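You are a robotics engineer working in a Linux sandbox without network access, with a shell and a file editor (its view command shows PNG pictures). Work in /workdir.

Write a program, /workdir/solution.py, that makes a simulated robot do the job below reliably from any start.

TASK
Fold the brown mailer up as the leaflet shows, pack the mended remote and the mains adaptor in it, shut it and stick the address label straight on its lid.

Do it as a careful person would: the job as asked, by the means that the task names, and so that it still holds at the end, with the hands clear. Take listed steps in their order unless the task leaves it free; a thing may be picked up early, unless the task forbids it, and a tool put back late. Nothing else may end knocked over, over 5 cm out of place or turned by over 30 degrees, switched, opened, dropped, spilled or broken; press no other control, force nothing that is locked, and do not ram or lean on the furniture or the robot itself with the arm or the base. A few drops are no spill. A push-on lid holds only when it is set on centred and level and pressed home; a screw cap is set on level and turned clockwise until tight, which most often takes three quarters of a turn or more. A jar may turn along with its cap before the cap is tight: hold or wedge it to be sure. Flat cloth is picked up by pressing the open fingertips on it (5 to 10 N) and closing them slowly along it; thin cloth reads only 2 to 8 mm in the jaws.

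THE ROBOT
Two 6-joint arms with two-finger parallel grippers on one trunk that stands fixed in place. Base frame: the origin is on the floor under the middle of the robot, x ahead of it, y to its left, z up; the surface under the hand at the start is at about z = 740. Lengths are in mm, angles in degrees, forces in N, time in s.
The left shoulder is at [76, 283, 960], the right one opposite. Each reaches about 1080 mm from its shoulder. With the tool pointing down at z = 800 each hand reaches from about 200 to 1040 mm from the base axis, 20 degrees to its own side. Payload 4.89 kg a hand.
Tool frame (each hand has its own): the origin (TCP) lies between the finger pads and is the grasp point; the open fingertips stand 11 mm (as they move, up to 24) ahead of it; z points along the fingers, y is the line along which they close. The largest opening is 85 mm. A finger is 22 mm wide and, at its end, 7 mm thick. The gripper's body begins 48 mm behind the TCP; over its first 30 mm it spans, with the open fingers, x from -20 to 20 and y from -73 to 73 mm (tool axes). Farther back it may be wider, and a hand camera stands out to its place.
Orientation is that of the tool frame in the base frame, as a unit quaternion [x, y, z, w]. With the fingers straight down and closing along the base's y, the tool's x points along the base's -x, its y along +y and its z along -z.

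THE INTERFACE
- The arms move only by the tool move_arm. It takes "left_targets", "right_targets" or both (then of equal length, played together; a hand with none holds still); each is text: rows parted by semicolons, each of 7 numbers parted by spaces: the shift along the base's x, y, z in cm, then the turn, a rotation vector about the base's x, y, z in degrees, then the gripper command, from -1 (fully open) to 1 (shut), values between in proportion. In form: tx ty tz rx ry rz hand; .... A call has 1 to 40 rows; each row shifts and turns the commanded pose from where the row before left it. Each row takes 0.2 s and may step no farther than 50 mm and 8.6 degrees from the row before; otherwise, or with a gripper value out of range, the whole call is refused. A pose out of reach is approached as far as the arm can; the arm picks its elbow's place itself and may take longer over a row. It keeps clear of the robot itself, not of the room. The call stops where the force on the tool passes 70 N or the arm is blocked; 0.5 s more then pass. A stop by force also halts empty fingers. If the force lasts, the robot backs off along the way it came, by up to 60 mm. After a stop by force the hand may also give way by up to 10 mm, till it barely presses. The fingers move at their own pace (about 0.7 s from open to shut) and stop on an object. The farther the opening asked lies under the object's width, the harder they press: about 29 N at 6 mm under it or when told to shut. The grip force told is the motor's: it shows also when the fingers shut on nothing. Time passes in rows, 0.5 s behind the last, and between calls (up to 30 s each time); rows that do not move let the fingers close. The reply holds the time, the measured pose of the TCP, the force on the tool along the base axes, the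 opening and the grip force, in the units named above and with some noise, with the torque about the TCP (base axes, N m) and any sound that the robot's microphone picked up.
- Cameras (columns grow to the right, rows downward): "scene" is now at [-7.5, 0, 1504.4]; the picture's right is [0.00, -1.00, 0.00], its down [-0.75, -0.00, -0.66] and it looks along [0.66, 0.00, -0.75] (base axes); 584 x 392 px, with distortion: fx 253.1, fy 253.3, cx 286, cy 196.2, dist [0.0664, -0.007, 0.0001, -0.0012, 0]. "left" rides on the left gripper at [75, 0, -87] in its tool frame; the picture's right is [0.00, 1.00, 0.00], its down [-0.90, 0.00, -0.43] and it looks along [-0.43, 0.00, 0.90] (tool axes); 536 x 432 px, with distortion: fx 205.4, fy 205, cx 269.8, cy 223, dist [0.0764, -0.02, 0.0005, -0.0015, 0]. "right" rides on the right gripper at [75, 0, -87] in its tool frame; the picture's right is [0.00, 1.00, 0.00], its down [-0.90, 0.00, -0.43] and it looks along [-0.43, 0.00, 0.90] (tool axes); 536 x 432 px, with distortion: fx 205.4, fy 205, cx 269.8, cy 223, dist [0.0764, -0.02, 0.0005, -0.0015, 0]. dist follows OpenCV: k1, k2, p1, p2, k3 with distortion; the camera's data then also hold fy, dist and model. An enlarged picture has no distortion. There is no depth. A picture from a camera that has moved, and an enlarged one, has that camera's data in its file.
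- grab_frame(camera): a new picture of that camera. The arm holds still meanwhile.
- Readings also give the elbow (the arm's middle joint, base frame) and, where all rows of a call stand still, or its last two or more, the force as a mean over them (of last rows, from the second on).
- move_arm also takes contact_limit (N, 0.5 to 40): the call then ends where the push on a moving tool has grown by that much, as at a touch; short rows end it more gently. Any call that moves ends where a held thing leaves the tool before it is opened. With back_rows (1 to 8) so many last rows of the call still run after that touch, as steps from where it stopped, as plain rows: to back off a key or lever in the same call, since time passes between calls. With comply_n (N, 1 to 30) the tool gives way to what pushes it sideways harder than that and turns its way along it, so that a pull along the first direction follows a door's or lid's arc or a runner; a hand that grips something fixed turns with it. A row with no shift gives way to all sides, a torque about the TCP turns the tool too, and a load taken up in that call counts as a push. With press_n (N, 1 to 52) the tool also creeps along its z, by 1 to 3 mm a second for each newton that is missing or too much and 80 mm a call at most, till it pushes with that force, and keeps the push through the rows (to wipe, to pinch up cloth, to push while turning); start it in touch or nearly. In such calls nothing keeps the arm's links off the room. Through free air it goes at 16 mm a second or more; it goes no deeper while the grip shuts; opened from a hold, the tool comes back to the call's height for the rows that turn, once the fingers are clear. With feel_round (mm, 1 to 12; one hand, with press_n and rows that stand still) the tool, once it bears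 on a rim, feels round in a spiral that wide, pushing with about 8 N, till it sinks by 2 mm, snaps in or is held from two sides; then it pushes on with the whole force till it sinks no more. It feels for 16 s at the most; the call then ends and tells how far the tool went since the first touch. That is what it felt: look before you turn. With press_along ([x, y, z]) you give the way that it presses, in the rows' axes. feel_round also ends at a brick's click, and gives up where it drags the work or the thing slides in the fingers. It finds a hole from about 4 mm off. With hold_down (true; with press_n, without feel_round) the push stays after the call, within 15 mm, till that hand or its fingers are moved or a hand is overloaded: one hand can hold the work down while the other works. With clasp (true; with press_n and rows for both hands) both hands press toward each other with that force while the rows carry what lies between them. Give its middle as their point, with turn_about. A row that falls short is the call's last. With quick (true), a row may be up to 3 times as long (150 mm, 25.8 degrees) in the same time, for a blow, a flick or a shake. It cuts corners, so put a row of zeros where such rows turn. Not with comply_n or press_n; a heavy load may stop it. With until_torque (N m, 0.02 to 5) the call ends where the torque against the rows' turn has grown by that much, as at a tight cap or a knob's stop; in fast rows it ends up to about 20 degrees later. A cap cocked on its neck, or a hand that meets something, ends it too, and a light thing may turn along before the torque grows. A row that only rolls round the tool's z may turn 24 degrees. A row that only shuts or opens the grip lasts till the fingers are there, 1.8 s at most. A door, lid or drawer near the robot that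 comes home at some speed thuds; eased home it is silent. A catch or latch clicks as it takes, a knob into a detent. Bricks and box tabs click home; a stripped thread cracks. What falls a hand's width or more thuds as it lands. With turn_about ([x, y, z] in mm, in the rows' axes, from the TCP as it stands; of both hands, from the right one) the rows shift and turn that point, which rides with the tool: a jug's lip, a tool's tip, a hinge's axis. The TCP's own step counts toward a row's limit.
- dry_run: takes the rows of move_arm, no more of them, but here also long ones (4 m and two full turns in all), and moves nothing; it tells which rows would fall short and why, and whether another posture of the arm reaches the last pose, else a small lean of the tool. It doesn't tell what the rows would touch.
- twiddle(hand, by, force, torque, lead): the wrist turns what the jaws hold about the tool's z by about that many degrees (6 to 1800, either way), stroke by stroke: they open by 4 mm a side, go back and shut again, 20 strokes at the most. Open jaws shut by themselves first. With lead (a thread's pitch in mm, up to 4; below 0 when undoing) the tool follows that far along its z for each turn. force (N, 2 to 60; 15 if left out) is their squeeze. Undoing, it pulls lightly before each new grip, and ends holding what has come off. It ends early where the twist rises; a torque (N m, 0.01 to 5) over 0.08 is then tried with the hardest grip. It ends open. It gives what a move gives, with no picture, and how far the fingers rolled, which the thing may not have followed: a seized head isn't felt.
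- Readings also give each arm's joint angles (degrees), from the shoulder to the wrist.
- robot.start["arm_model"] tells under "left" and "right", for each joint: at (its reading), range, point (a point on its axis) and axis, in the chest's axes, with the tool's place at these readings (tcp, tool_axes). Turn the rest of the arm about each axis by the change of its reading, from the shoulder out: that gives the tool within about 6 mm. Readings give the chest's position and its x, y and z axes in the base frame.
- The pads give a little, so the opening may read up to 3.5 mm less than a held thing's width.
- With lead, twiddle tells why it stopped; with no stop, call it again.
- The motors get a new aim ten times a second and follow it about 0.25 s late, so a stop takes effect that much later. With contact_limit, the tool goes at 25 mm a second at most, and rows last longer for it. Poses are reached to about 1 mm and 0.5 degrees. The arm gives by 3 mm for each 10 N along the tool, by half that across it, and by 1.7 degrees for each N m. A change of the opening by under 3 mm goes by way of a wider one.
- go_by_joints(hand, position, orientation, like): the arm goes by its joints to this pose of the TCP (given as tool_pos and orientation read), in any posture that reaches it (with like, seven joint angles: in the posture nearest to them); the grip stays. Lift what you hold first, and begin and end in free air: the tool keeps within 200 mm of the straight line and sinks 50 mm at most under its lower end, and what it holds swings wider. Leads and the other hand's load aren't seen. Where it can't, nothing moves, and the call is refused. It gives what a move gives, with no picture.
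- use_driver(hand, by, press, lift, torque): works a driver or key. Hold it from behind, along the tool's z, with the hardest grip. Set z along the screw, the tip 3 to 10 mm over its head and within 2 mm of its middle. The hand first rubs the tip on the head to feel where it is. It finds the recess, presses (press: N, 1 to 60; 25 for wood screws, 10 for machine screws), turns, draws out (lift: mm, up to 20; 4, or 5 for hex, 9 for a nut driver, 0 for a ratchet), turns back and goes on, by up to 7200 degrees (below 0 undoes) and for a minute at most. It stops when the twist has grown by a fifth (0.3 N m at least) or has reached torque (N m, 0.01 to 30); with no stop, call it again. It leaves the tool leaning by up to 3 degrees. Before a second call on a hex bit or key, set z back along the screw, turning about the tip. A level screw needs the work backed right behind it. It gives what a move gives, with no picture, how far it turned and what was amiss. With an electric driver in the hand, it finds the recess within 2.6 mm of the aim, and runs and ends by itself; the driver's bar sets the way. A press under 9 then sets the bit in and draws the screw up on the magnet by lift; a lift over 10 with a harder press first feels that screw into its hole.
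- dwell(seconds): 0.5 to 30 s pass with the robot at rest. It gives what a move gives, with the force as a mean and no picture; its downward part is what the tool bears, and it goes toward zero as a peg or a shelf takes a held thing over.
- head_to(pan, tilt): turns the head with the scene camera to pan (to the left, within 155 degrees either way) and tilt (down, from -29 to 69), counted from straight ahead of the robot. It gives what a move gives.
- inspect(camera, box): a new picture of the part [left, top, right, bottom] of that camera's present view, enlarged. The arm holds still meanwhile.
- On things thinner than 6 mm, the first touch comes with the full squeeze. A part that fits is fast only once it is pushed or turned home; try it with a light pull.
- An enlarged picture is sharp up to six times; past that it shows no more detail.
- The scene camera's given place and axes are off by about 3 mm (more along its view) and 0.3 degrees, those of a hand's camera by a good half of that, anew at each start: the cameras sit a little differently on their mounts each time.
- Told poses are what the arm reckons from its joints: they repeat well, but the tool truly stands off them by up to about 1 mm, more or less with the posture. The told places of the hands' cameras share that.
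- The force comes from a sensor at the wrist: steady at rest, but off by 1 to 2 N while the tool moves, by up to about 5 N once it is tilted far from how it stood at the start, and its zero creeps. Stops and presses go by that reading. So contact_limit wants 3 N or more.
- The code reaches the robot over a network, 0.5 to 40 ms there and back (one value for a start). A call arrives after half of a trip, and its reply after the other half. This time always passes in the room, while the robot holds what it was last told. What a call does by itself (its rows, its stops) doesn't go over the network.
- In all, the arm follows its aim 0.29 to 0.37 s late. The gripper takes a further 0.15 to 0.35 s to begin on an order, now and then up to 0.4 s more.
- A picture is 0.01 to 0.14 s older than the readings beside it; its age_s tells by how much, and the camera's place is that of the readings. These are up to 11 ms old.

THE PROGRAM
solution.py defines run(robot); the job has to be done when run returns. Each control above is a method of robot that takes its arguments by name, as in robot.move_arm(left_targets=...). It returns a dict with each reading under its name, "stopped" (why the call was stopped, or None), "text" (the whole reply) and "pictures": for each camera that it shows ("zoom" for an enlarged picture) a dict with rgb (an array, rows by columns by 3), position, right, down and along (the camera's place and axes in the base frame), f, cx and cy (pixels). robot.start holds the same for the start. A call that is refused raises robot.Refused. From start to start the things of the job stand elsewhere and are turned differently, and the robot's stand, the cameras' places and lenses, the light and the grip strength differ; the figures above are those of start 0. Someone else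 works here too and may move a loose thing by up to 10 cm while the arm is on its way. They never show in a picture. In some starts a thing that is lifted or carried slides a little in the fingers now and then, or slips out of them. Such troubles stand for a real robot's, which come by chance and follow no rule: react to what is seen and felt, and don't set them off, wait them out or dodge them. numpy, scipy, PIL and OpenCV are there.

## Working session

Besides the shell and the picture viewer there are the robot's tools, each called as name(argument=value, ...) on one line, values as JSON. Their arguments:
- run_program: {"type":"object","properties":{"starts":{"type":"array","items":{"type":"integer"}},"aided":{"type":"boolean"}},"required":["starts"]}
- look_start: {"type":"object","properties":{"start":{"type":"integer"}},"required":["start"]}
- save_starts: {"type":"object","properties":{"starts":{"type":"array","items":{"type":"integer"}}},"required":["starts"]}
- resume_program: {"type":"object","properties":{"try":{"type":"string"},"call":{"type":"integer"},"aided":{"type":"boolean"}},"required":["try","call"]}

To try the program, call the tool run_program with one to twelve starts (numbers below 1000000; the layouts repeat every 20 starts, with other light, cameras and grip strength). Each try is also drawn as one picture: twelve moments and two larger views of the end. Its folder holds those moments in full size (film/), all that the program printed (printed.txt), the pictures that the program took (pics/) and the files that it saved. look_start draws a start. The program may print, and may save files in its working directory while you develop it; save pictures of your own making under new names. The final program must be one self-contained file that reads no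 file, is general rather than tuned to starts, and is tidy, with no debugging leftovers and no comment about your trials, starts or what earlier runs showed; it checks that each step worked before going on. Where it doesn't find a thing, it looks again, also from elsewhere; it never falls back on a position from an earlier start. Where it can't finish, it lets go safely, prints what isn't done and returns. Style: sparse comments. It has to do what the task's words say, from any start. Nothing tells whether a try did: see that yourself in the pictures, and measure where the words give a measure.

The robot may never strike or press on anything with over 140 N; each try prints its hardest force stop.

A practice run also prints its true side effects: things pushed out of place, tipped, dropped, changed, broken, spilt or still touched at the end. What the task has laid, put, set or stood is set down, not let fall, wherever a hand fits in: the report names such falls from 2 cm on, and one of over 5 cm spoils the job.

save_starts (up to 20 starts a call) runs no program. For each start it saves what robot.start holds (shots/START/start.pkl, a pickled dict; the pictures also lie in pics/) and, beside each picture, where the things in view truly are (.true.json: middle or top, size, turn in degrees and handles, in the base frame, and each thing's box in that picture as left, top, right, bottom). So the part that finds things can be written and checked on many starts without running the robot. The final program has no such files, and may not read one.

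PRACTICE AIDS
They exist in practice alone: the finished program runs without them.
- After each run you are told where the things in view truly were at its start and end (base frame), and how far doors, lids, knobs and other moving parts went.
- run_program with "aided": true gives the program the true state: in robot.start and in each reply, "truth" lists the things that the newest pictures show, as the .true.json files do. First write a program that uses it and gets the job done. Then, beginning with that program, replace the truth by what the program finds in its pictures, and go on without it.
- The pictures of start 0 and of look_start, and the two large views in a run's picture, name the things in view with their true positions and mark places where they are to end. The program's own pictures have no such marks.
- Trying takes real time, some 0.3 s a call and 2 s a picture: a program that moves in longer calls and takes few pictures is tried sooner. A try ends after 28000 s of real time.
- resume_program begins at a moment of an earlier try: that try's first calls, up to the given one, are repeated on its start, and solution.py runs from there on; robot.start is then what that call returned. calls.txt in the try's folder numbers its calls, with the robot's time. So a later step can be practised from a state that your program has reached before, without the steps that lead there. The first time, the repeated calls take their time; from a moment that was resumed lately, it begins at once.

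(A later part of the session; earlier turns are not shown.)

```bash
cd /workdir; ls; ls dev; wc -l dev/*.py
```

```text
bak
dev
geo.py
pics
runs
shots
solution.py
start0
core.py
core2.py
data.py
dbg.py
e1.py
e10.py
e11.py
e2.py
e3.py
e4.py
e5.py
e6.py
e7.py
e8.py
e9.py
fake.py
feas.py
feas2.py
find.py
fold.py
gr.py
l.sh
lay.py
lib0.py
mk.sh
mont.py
ortho.py
pack.py
plan.py
rec.pkl
see.py
t1.py
t2.py
t3.py
t4.py
t5.py
t6.py
t7.py
t8.py
t9.py
tables.pkl
tri.py
   256 dev/core.py
   247 dev/core2.py
    17 dev/data.py
    58 dev/dbg.py
    21 dev/e1.py
    22 dev/e10.py
    18 dev/e11.py
    33 dev/e2.py
    17 dev/e3.py
    22 dev/e4.py
    31 dev/e5.py
    12 dev/e6.py
     9 dev/e7.py
    11 dev/e8.py
    19 dev/e9.py
    32 dev/fake.py
    50 dev/feas.py
    52 dev/feas2.py
   170 dev/find.py
   274 dev/fold.py
    19 dev/gr.py
    18 dev/lay.py
    79 dev/lib0.py
    15 dev/mont.py
    28 dev/ortho.py
    64 dev/pack.py
   161 dev/plan.py
   104 dev/see.py
    14 dev/t1.py
    11 dev/t2.py
    12 dev/t3.py
    16 dev/t4.py
     8 dev/t5.py
    10 dev/t6.py
    12 dev/t7.py
    34 dev/t8.py
     9 dev/t9.py
     9 dev/tri.py
  1994 total
```

```bash
cd /workdir/dev; cat core.py
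```

```text
import itertools
import math
import re

import cv2
import numpy as np
from scipy.spatial.transform import Rotation

HANDS = ('left', 'right')
HAND, SIDE = {-1: 'left', 1: 'right'}, {'left': -1, 'right': 1}
SHOULDER = {'left': np.array([60.0, 420.0, 960.0]), 'right': np.array([60.0, -420.0, 960.0])}
UP = np.array([0.0, 0.0, 1.0])
DOWN = np.diag([-1.0, 1.0, -1.0])


class Slip(Exception):
    """A step went wrong and may be tried again."""


class Trouble(Exception):
    """The job cannot go on."""


def vec(*a):
    return np.array(a, float)


def unit(v):
    return np.asarray(v, float) / np.linalg.norm(v)


def sin(a):
    return np.sin(np.radians(a))


def cos(a):
    return np.cos(np.radians(a))


def wrap(a, period=360.0):
    return (a + period / 2) % period - period / 2


def turn(x=0.0, y=0.0, z=0.0):
    return Rotation.from_rotvec([x, y, z], degrees=True).as_matrix()


def rotvec(R):
    return Rotation.from_matrix(R).as_rotvec(degrees=True)


def attitude(lean_x=0.0, lean_y=0.0, twist=0.0):
    """Tool axes for a hand whose body leans towards +x and +y. At twist 0 its camera is on the -x side."""
    return turn(-lean_y, lean_x) @ turn(z=twist) @ DOWN


def leans(hand, pose):
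    """The arguments of attitude that give this pose, with the twist inside the wrist's range."""
    body = -pose.R[:, 2]
    side = math.hypot(body[0], body[1])
    lean = body[:2] / max(side, 1e-9) * math.degrees(math.atan2(side, body[2]))
    middle = math.degrees(heading(hand, pose)[0][0])
    return vec(*lean, middle + wrap(-rotvec(attitude(*lean).T @ pose.R)[2] - middle))


def heading(hand, pose):
    """Which way the plane of the arm points, and how far the wrist is from the shoulder."""
    dx, dy, _ = np.split(pose.p - 242 * pose.R[..., 2] - SHOULDER[hand], 3, -1)
    span = np.maximum(np.hypot(dx, dy), 135)
    return np.arctan2(dy, dx) - SIDE[hand] * np.arcsin(134 / span), span


def tip_reach(gap):
    """How far the fingertips stand ahead of the TCP."""
    return math.sqrt(57.15 ** 2 - (max(gap, 0.0) / 2 - 5.2) ** 2) - 32.9


class Pose:
    def __init__(self, p, R, gap):
        self.p, self.R, self.gap = np.asarray(p, float), R, gap

    def shifted(self, d):
        return Pose(self.p + d, self.R, self.gap)

    def opened(self, gap):
        return Pose(self.p, self.R, gap)

    def row(self, to):
        grip = np.clip(1 - to.gap / 42.5, -1, 1)
        return ' '.join('%.4f' % v for v in (*(to.p - self.p) / 10, *rotvec(to.R @ self.R.T), grip))


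class Frame:
    """A place on the table with a heading."""

    def __init__(self, x, y, z, yaw):
        self.o, self.yaw = vec(x, y, z), yaw
        self.R = vec((cos(yaw), -sin(yaw), 0), (sin(yaw), cos(yaw), 0), UP)

    def at(self, p):
        return self.o + np.asarray(p, float) @ self.R.T

    def local(self, p):
        return (np.asarray(p, float) - self.o) @ self.R

    def pose(self, p, R, gap=0.0, x=0.0, y=0.0, z=0.0):
        """The pose that puts the point (x, y, z), counted from between the fingertips, at p."""
        R = self.R @ R
        return Pose(self.at(p) - R @ vec(x, y, z + tip_reach(gap)), R, gap)

    def carry(self, pose):
        return Pose(self.at(pose.p), self.R @ pose.R, pose.gap)

    def moved(self, u, v, yaw=0.0):
        return Frame(*self.at((u, v, 0)), self.yaw + yaw)

    def offset(self, other, lever=200.0, period=360.0):
        return np.linalg.norm(self.o - other.o) + lever * abs(math.radians(wrap(self.yaw - other.yaw, period)))


HERE = Frame(0, 0, 0, 0)


def stack(poses):
    return Pose([pose.p for pose in poses], np.array([pose.R for pose in poses]), max(pose.gap for pose in poses))


HAND_BALLS = vec((0, 45, -60, 24), (0, -45, -60, 24), (0, 0, -70, 30), (0, 0, -112, 40), (0, 0, -150, 42), (0, 0, -195, 44),
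                 (0, 0, -242, 48), (0, 0, -268, 44), (82, 0, -98, 25), (50, 0, -105, 22), (-33, 0, -102, 25))


def dot(a, b):
    return (a * b).sum(-1, keepdims=True)


def balls(hand, pose):
    """The hand and its arm as rows of x, y, z, radius, and the room left to the limits of its joints. Takes stacks of poses too."""
    side, base, wrist = SIDE[hand], SHOULDER[hand], pose.p - 242 * pose.R[..., 2]
    pan, span = heading(hand, pose)
    ahead = np.cos(pan) * (1, 0, 0) + np.sin(pan) * (0, 1, 0)
    across = side * np.cross(UP, ahead)
    link = side * np.cross(pose.R[..., 2], across)
    bend = np.sqrt(dot(link, link)) + 1e-9
    link = link / bend
    knuckle = wrist - 100 * link
    x, z = dot(knuckle - base, ahead), dot(knuckle - base, UP)
    reach = np.hypot(x, z)
    near = np.clip(reach, 40, 816)
    rise = np.arctan2(z, x) + np.arccos((425 ** 2 + near ** 2 - 392 ** 2) / (850 * near))
    elbow = base + 425 * (ahead * np.cos(rise) + UP * np.sin(rise))
    pitch = 90 + np.degrees(np.arccos((near ** 2 - 425 ** 2 - 392 ** 2) / (850 * 392)) - rise + np.arctan2(dot(link, UP), dot(link, ahead)))
    roll = np.degrees(np.arccos(np.clip(-dot(pose.R[..., 0], link), -1, 1)))
    room = np.min([span - 180, reach - 125, 812 - reach, 4 * (271 - pitch), 4 * (172 - roll), 300 * (bend - 0.25)], 0)[..., 0]

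    local = np.vstack([[(0, k * (pose.gap / 2 + y), z, r) for k in (-1, 1) for y, z, r in ((3, 9, 14), (12, -20, 20))], HAND_BALLS])
    parts = [(wrist - k * link, 46) for k in (50, 100, 125)] + [(knuckle - k * across, 50) for k in (60, 127)]
    parts += [(p, 46) for p in np.linspace(knuckle - 127 * across, elbow + 7 * across, 7)]
    parts += [(p, 62) for p in np.linspace(elbow + 138 * across, base + 138 * across, 5)]
    centres = np.concatenate([pose.p[..., None, :] + local[:, :3] @ np.swapaxes(pose.R, -1, -2), np.stack([p for p, _ in parts], -2)], -2)
    return np.concatenate([centres, 0 * centres[..., :1] + vec(*local[:, 3], *[r for _, r in parts])[:, None]], -1), room


def spacing(a, b):
    a, b = a[..., :, None, :], b[..., None, :, :]
    return (np.linalg.norm(a[..., :3] - b[..., :3], axis=-1) - a[..., 3] - b[..., 3]).min((-1, -2))


class Arms:
    def __init__(self, robot):
        self.robot = robot
        self.reply = robot.start
        self.aim = {h: self.pose(h) for h in HANDS}

    def pose(self, hand):
        R = Rotation.from_quat(self.reply[hand + '_orientation']).as_matrix()
        return Pose(self.reply[hand + '_tool_pos'], R, self.gap(hand))

    def gap(self, hand):
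        return min(85.0, self.reply[hand + '_finger_gap'])

    def tip(self, hand):
        now = self.pose(hand)
        return now.p + now.R[:, 2] * tip_reach(now.gap)

    def force(self, hand):
        return vec(*self.reply[hand + '_wrist_force'])

    def shapes(self):
        return np.vstack([balls(h, self.pose(h))[0] for h in HANDS])

    def sync(self, hand):
        self.aim[hand] = self.pose(hand).opened(self.aim[hand].gap)

    def spread(self, paths, step):
        poses = {h: [self.aim[h]] for h in paths}
        for i in range(max(map(len, paths.values()))):
            legs = {h: np.array([(*e.p, *leans(h, e), e.gap) for e in (poses[h][-1], p[min(i, len(p) - 1)])]) for h, p in paths.items()}
            n = math.ceil(max(max(np.linalg.norm((b - a)[:3]) / step, np.abs(b - a)[3:6] @ (.75, .75, 1) / min(7.5, 2 + step / 2), 1)
                              for a, b in legs.values()) - 1e-6)
            for h, (a, b) in legs.items():
                poses[h] += [Pose(x[:3], attitude(*x[3:6]), x[6]) for x in np.linspace(a, b, n + 1)[1:]]
        return poses

    def _play(self, paths, step, options):
        poses = self.spread(paths, step)
        for k in range(0, max(map(len, poses.values())) - 1, 40):
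            targets = {h + '_targets': ';'.join(map(Pose.row, p[k:k + 40], p[k + 1:])) for h, p in poses.items()}
            self.reply = self.robot.move_arm(**targets, **options)
            stopped = self.reply['stopped']
            if stopped:
                row = re.search(r'row (\d+)', stopped)
                done = k + (int(row.group(1)) if row else 1)
                for h, p in poses.items():
                    self.aim[h] = self.pose(h).opened(p[done].gap)
                return stopped, {h: p[done:] for h, p in poses.items()}
        self.aim.update({h: p[-1] for h, p in poses.items()})
        return None, None

    def move(self, paths, step=40.0, carrying=False, **options):
        """Plays lists of poses, one list a hand, in step with each other. Returns why it stopped, if it did."""
        paths = {h: p if isinstance(p, list) else [p] for h, p in paths.items()}
        for _ in range(4):
            stopped, paths = self._play(paths, step, options)
            if carrying or not stopped or 'left the tool' not in stopped:
                break
        if stopped and 'passed its limit' in stopped:
            raise Slip('a hand ran into something')
        return stopped

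    def settle(self, hand, goal, step=40.0):
        """Goes to a pose in free air and takes out what error is left."""
        stopped = self.move({hand: goal}, step)
        last = goal[-1] if isinstance(goal, list) else goal
        if not stopped and np.linalg.norm(self.pose(hand).p - last.p) > 0.9:
            self.sync(hand)
            self.move({hand: last})
        return stopped

    def touch(self, hand, goal, limit=4.0):
        return self.move({hand: goal}, 2.0, contact_limit=limit) is not None

    def push(self, hand, along, newtons, path=None, step=5.0, **options):
        """Keeps a force along a direction, at rest or through a path."""
        stopped = self.move({hand: path or [self.aim[hand]] * 7}, step, press_n=newtons,
                            press_along=[float(v) for v in along], **options)
        now = self.pose(hand)
        give = 0.15 * (along + now.R[:, 2] * (now.R[:, 2] @ along))
        self.aim[hand] = Pose(now.p + give * newtons, self.aim[hand].R, self.aim[hand].gap)
        return stopped

    def grip(self, hand, gap):
        self.aim[hand] = self.aim[hand].opened(gap)
        self.move({hand: [self.aim[hand]] * 2})

    def wait(self, seconds):
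        self.reply = self.robot.dwell(seconds=seconds)
```

```bash
cd /workdir/dev; cat see.py find.py
```

```text
TABLE_Z, TABLE_DEPTH = 740.0, 560.0
BRIGHT, WARM, YELLOW = np.eye(3)
CARD = BRIGHT + 4 * YELLOW


class View:
    """A picture as maps of brightness, warmth and yellowness; NaN where the arms are in the way."""

    def __init__(self, picture, arms, camera='scene', mount=np.zeros(6)):
        self.told = vec(*picture['position']), vec(picture['right'], picture['down'], picture['along'])
        self.camera = camera
        self.remount(mount)
        self.focal = vec(picture['f'], picture.get('fy', picture['f']))
        self.middle = vec(picture['cx'], picture['cy'])
        self.lens = vec(*picture.get('dist', (0, 0, 0, 0, 0)))
        r, g, b = np.log(picture['rgb'].astype(np.float32) + 4).transpose(2, 0, 1)
        self.maps = np.dstack([g, cv2.GaussianBlur(r - b, (0, 0), 0.7), cv2.GaussianBlur(2 * g - r - b, (0, 0), 0.9)])
        flat = (np.dstack(np.meshgrid(*map(np.arange, g.shape[::-1]))) - self.middle) / self.focal
        flat = cv2.undistortPoints(flat.reshape(-1, 1, 2), np.eye(3), self.lens).reshape(flat.shape)
        rays = np.dstack([flat, np.ones(g.shape)]) @ self.axes
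        rays /= np.linalg.norm(rays, axis=-1, keepdims=True)
        for *centre, radius in arms:
            off = centre - self.eye
            if off @ off > 70 ** 2:
                self.maps[rays @ off > math.sqrt(max(0, off @ off - (radius * 1.1 + 6) ** 2))] = np.nan

    def remount(self, mount):
        """Corrects the told place by a shift and a turn in the camera's own axes."""
        eye, axes = self.told
        self.mount, self.eye, self.axes = mount, eye + mount[:3] @ axes, turn(*mount[3:]).T @ axes

    def pixels(self, points):
        d = (points - self.eye) @ self.axes.T
        flat = d[..., :2] / np.maximum(d[..., 2:], 1.0)
        x, y = np.moveaxis(flat * np.minimum(1, 1.75 / (np.linalg.norm(flat, axis=-1, keepdims=True) + 1e-9)), -1, 0)
        k1, k2, p1, p2, k3 = self.lens
        r = x * x + y * y
        s = 1 + r * (k1 + r * (k2 + r * k3))
        return np.stack([x * s + 2 * p1 * x * y + p2 * (r + 2 * x * x),
                         y * s + 2 * p2 * x * y + p1 * (r + 2 * y * y)], -1) * self.focal + self.middle

    def sample(self, pixels):
        return cv2.remap(self.maps, pixels.astype(np.float32), None, cv2.INTER_LINEAR, borderValue=(np.nan,) * 3)

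    def read(self, points):
        """The maps at a 2D array of points."""
        return self.sample(self.pixels(points))

    def onto(self, points, z):
        """Where the lines of sight through the points meet a level plane."""
        rays = points - self.eye
        return self.eye + rays * ((z - self.eye[2]) / np.minimum(rays[..., 2:], -1.0))


class Chart:
    """A grid of square cells on the table."""

    def __init__(self, frame, low, high, cell):
        self.frame, self.low, self.cell = frame, vec(*low), cell
        self.u, self.v = np.meshgrid(np.arange(low[0], high[0], cell), np.arange(low[1], high[1], cell))

    def points(self, height=0.0):
        return self.frame.at(np.dstack([self.u, self.v, self.u * 0 + height]))

    def cells(self, points):
        return (self.frame.local(points)[..., :2] - self.low) / self.cell

    def fill(self, polygons, grow=0.0):
        mask = np.zeros(self.u.shape, np.uint8)
        for polygon in polygons:
            cv2.fillPoly(mask, [np.round(self.cells(polygon) * 16).astype(np.int32)], 1, shift=4)
        return self.distance(mask) <= grow if grow else mask > 0

    def distance(self, mask):
        return cv2.distanceTransform((mask == 0).astype(np.uint8), cv2.DIST_L2, 5) * self.cell

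    def pick(self, grid, points):
        at = np.round(self.cells(points)).astype(int)
        return grid[np.clip(at[..., 1], 0, grid.shape[0] - 1), np.clip(at[..., 0], 0, grid.shape[1] - 1)]


def find_table(views):
    """The table's front left corner, from the corner that its warm wood makes with the cold wall behind it."""
    chart = Chart(Frame(550, 0, TABLE_Z, 0), (-900, -900), (900, 900), 4.0)
    warmth = [view.read(chart.points()) @ WARM for view in views]
    middle = (chart.u.shape[0] - 1) / 2

    def best(yaw):
        spin = cv2.getRotationMatrix2D((middle, middle), yaw, 1)
        score = 0
        for w in warmth:
            w = cv2.warpAffine(w, spin, w.shape, borderValue=np.nan)
            back, end = (np.clip(np.nan_to_num(np.roll(w, k, axis) - np.roll(w, -k, axis)) - 0.3, 0, None) for k, axis in ((3, 0), (-3, 1)))
            score = score + np.sqrt(np.maximum(cv2.blur(back, (110, 1), anchor=(0, 0)) * cv2.blur(end, (1, 60), anchor=(0, 59)), 0))
        _, top, _, at = cv2.minMaxLoc(score)
        return top, yaw, (vec(*at) - middle) * chart.cell

    rough = max(map(best, np.arange(-180.0, 0.0, 2.0)), key=lambda found: found[0])[1]
    score, yaw, corner = max(map(best, rough + np.arange(-2, 2.1, 0.5)), key=lambda found: found[0])
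    if score < 0.08:
        return None
    return Frame(*Frame(*chart.frame.o - (2, 2, 0), yaw).at((corner[0], corner[1] - TABLE_DEPTH, 0))[:2], TABLE_Z, yaw)


def rectangle(width, length, height=0.0, v=0.0):
    return vec((-1, -1, 0), (1, -1, 0), (1, 1, 0), (-1, 1, 0)) * (width / 2, length / 2, 0) + (0, v, height)


def block(width, length, height, v=0.0):
    foot, top = rectangle(width, length, 0, v), rectangle(width, length, height, v)
    return [vec(foot[k - 1], foot[k], top[k], top[k - 1]) for k in range(4)] + [top]


def beads(polygon, step):
    """Points along a polygon's sides, the way each side runs, and its number."""
    found = []
    for k, (a, b) in enumerate(zip(polygon, np.roll(polygon, -1, 0))):
        n = max(1, round(np.linalg.norm(b - a) / step))
        found += [(a + (b - a) * (i + 0.5) / n, unit(b - a), k) for i in range(n)]
    return [np.array(column) for column in zip(*found)]


def search(views, chart, feature, points, normals, groups, yaws):
    """The place on the chart where the feature falls off across an outline, in its weakest group of points too."""
    slopes = []
    for view in views:
        slope = np.dstack(np.gradient(view.read(chart.points(points[:, 2].mean())) @ feature)[::-1])
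        slopes.append(slope / np.sqrt(dot(slope, slope) + 0.08 ** 2))
    slope = np.nansum(slopes, 0) / np.maximum(np.isfinite(slopes).sum(0), 1)
    slope = cv2.GaussianBlur(slope.astype(np.float32), (0, 0), 1.0)
    half = int(np.linalg.norm(points[:, :2], axis=1).max() / chart.cell) + 2
    best = -np.inf, None
    for yaw in yaws:
        cells = np.round(points @ turn(z=-yaw) / chart.cell).astype(int) + half
        scores = []
        for group in np.unique(groups):
            kernel, mine = np.zeros((2 * half + 1, 2 * half + 1, 2), np.float32), groups == group
            np.add.at(kernel, (cells[mine, 1], cells[mine, 0]), -(normals[mine] @ turn(z=-yaw))[:, :2] / mine.sum())
            scores.append(sum(cv2.filter2D(slope[..., k], -1, kernel[..., k], borderType=cv2.BORDER_CONSTANT) for k in (0, 1)))
        _, score, _, (i, j) = cv2.minMaxLoc(0.7 * np.min(scores, 0) + 0.3 * np.mean(scores, 0))
        if score > best[0]:
            best = score, Frame(*chart.frame.at((chart.u[j, i], chart.v[j, i], 0)), chart.frame.yaw + yaw)
    return best


def rim(view, frame, faces, chosen):
    """Points on the visible edges of the chosen faces, their outward direction in the picture, and the face of each."""
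    painted = np.full(2 * np.array(view.maps.shape[:2]), len(faces), np.uint8)
    lows = vec(*[face[:, 2].min() for face in faces], -np.inf)
    for k in sorted(range(len(faces)), key=lambda k: (k in chosen and lows[k] > 10, faces[k][:, 2].max())):
        outline = np.vstack([np.linspace(a, b, 5) for a, b in zip(faces[k], np.roll(faces[k], -1, 0))])
        cv2.fillPoly(painted, [np.round(view.pixels(frame.at(outline)) * 32).astype(np.int32)], k, shift=4)
    found = []
    for k in chosen:
        points, along, _ = beads(faces[k], 6.0)
        at = view.pixels(frame.at(points))
        along = view.pixels(frame.at(points + along)) - at
        normals = along[:, ::-1] * (1, -1) / np.sqrt(dot(along, along) + 1e-9)
        normals *= np.sign(dot(normals, at - view.pixels(frame.at(faces[k].mean(0)))))
        inner, outer = (cv2.remap(painted, ((at + normals * d) * 2)[None].astype(np.float32), None, cv2.INTER_NEAREST, borderValue=len(faces))[0]
                        for d in (-1.2, 3.0))
        keep = np.isin(inner, chosen) & ~np.isin(outer, chosen) & (lows[outer] < lows[k] - 30)
        found.append((points[keep], normals[keep], np.full(keep.sum(), k)))
    return [np.concatenate(column) for column in zip(*found)]


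def edges(view, points, normals, feature, reach):
    """For the points in sight: how many mm off the feature's steepest fall lies, and how that depends on the point."""
    at = view.pixels(points)
    change = np.hstack([dot(view.pixels(points + move) - at, normals) for move in np.eye(3)])
    scale = np.hypot(change[:, 0], change[:, 1]) + 1e-9
    step = np.clip(reach * scale / 8, 0.3, None)
    ticks = np.arange(-12, 13)
    profile = view.sample(at[:, None] + normals[:, None] * (step[:, None] * ticks)[..., None]) @ feature
    fall = profile[:, :-6] - profile[:, 6:] + 2 * (profile[:, 2:-4] - profile[:, 4:-2])
    seen = np.isfinite(fall).all(1) & (scale > 0.1)
    fall = np.nan_to_num(fall)
    top = np.argmax(fall[:, 1:-1] * (1 - 0.4 * (ticks[4:-4] / 8) ** 2), 1) + 1
    a, b, c = (fall[np.arange(len(top)), top + k] for k in (-1, 0, 1))
    off = (top - 9 + np.clip((c - a) / (2 * (2 * b - a - c) + 1e-6), -0.5, 0.5)) * step / scale
    return seen, off, change / scale[:, None], b, scale


class Fit:
    """Shifts and turns a frame till the edges of the chosen faces lie on edges in the pictures.
    With learn, the cameras' mounts are fitted too."""

    def __init__(self, views, frame, faces, chosen, feature, reaches=(12, 7, 4, 3), learn=False):
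        self.frame, self.found, self.faces = frame, np.zeros(0, bool), np.zeros(0, int)
        for reach in reaches:
            rows = [row for view in views for row in self.measure(view, faces, chosen, feature, reach, learn)]
            if not rows:
                break
            off, change, steep, scale, self.faces = (np.concatenate(column) for column in zip(*rows))
            mounts = [next((v.mount for v in views if v.camera == hand), np.zeros(6)) * learn for hand in HANDS]
            prior = np.diag(vec(0.3, 0.3, 0.3, 3, *2 * [0.2, 0.2, 0.2, 20, 20, 20]))
            trust = np.clip(steep / 0.25 - 0.4, 0, 1) * np.minimum(scale, 1.0) ** 2
            move = np.zeros(16)
            for width in reach * vec(1, 0.6, 0.4, 0.3, 0.3):
                weighted = change.T * trust / (1 + ((off - change @ move) / width) ** 2) ** 2
                move = np.linalg.solve(weighted @ change + prior, weighted @ off - prior @ vec(0, 0, 0, 0, *mounts[0], *mounts[1]))
            self.frame = Frame(*self.frame.o + (move[0], move[1], 0), self.frame.yaw + math.degrees(move[2] / 100))
            self.found = (steep > 0.15) & (np.abs(off - change @ move) < 1.5 + 1 / scale)
            for view in views if learn else ():
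                view.remount(view.mount + move[4:].reshape(2, 6)[HANDS.index(view.camera)])

    def measure(self, view, faces, chosen, feature, reach, learn):
        points, normals, names = rim(view, self.frame, faces, chosen)
        if len(points):
            points = self.frame.at(points)
            seen, off, slope, steep, scale = edges(view, points, normals, feature, reach)
            camera = -np.hstack([slope @ view.axes.T, np.radians(np.cross(points - view.eye, slope) @ view.axes.T)]) * learn
            change = np.hstack([slope[:, :2], np.cross(points - self.frame.o, slope)[:, 2:] / 100, 1 / scale[:, None],
                                *(camera * (view.camera == hand) for hand in HANDS)])
            yield off[seen], change[seen], steep[seen], scale[seen], names[seen]

    def share(self, faces=None, least=12):
        """How much of the edges in sight was found; NaN where too little is in sight."""
        found = self.found if faces is None else self.found[np.isin(self.faces, faces)]
        return found.mean() if len(found) >= least else np.nan


PANELS = {'base': (None, None, rectangle(201.8, 118)[:, :2]),
          'front': ('base', (0, -1, 59), vec((-97.5, -59), (-97.5, -124), (97.5, -124), (97.5, -59))),
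          'back': ('base', (0, 1, 59), vec((-97.5, 59), (97.5, 59), (97.5, 124), (-97.5, 124))),
          'lid': ('back', (0, 1, 124), rectangle(178.6, 114.5, v=181.25)[:, :2]),
          'flap': ('lid', (0, 1, 238.5), vec((-85, 238.5), (85, 238.5), (85, 275), (78.5, 290), (63, 296.5), (-63, 296.5), (-78.5, 290), (-85, 275)))}
for s in (-1, 1):
    PANELS['wing', s] = 'lid', (s, 0, 89.3), vec((89.3, 126), (100, 128), (110, 133), (125, 146), (145, 174), (145, 211), (89.3, 231)) * (s, 1)
    PANELS['wall', s] = 'base', (s, 0, 100.9), vec((100.9, -60.3), (165.8, -60.3), (165.8, 60.3), (100.9, 60.3)) * (s, 1)
    PANELS['top', s] = ('wall', s), (s, 0, 165.8), vec((164.3, -59), (174.1, -59), (174.1, 59), (164.3, 59)) * (s, 1)
    PANELS['inner', s] = ('top', s), (s, 0, 172.6), vec((172.6, -56), (236, -53), (236, 53), (172.6, 56)) * (s, 1)
    for e in (-1, 1):
        PANELS['ear', s, e] = ('front', 'back')[e > 0], (s, 0, 97.4), vec((97.4, 62), (148, 62), (151.7, 66), (151.7, 106), (126.5, 120), (97.4, 122)) * (s, e)
NAMES = list(PANELS)


def mailer_faces(angles):
    """The upper sides of the mailer's panels, with its creases bent by these angles."""
    faces = []
    for name, (_, _, outline) in PANELS.items():
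        face = np.column_stack([outline, np.zeros(len(outline))])
        while name != 'base':
            parent, (u, v, far), _ = PANELS[name]
            out = vec(u, v, 0)
            face = (face - out * far) @ turn(*np.cross(out, UP) * angles.get(name, 0)).T + out * far
            name = parent
        faces.append(face + UP * 3)
    return faces


def find_mailer(views, table, angles):
    faces = mailer_faces(angles)
    level = [k for k, face in enumerate(faces) if np.ptp(face[:, 2]) < 1 and face[0, 2] < 10]
    chart = Chart(Frame(0, 0, 0, 0), (-320, -320), (320, 320), 2.0)
    card = chart.fill(faces, 2)
    points, normals = [], []
    for k in level:
        p, along, _ = beads(faces[k], 6.0)
        n = np.cross(along, UP)
        n *= np.sign(dot(n, p - faces[k].mean(0)))
        free = ~chart.pick(card, p + 8 * n)
        points, normals = points + [p[free]], normals + [n[free]]
    points, normals = np.vstack(points), np.vstack(normals)
    return search(views, Chart(table, (-120, -120), (900, 620), 5.0), CARD, points, normals, 0 * points[:, 0], np.arange(0, 360, 2.5))


def find_block(views, table, size, feature, period=180):
    points, along, sides = beads(rectangle(*size), 4.0)
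    inner = (np.abs(points[:, :2]) < vec(*size[:2]) / 2 - 6).any(1)
    chart = Chart(table, (-20, -60), (900, TABLE_DEPTH + 10), 4.0)
    return search(views, chart, feature, points[inner], np.cross(along, UP)[inner], sides[inner], np.arange(0, period, 4.0))
```

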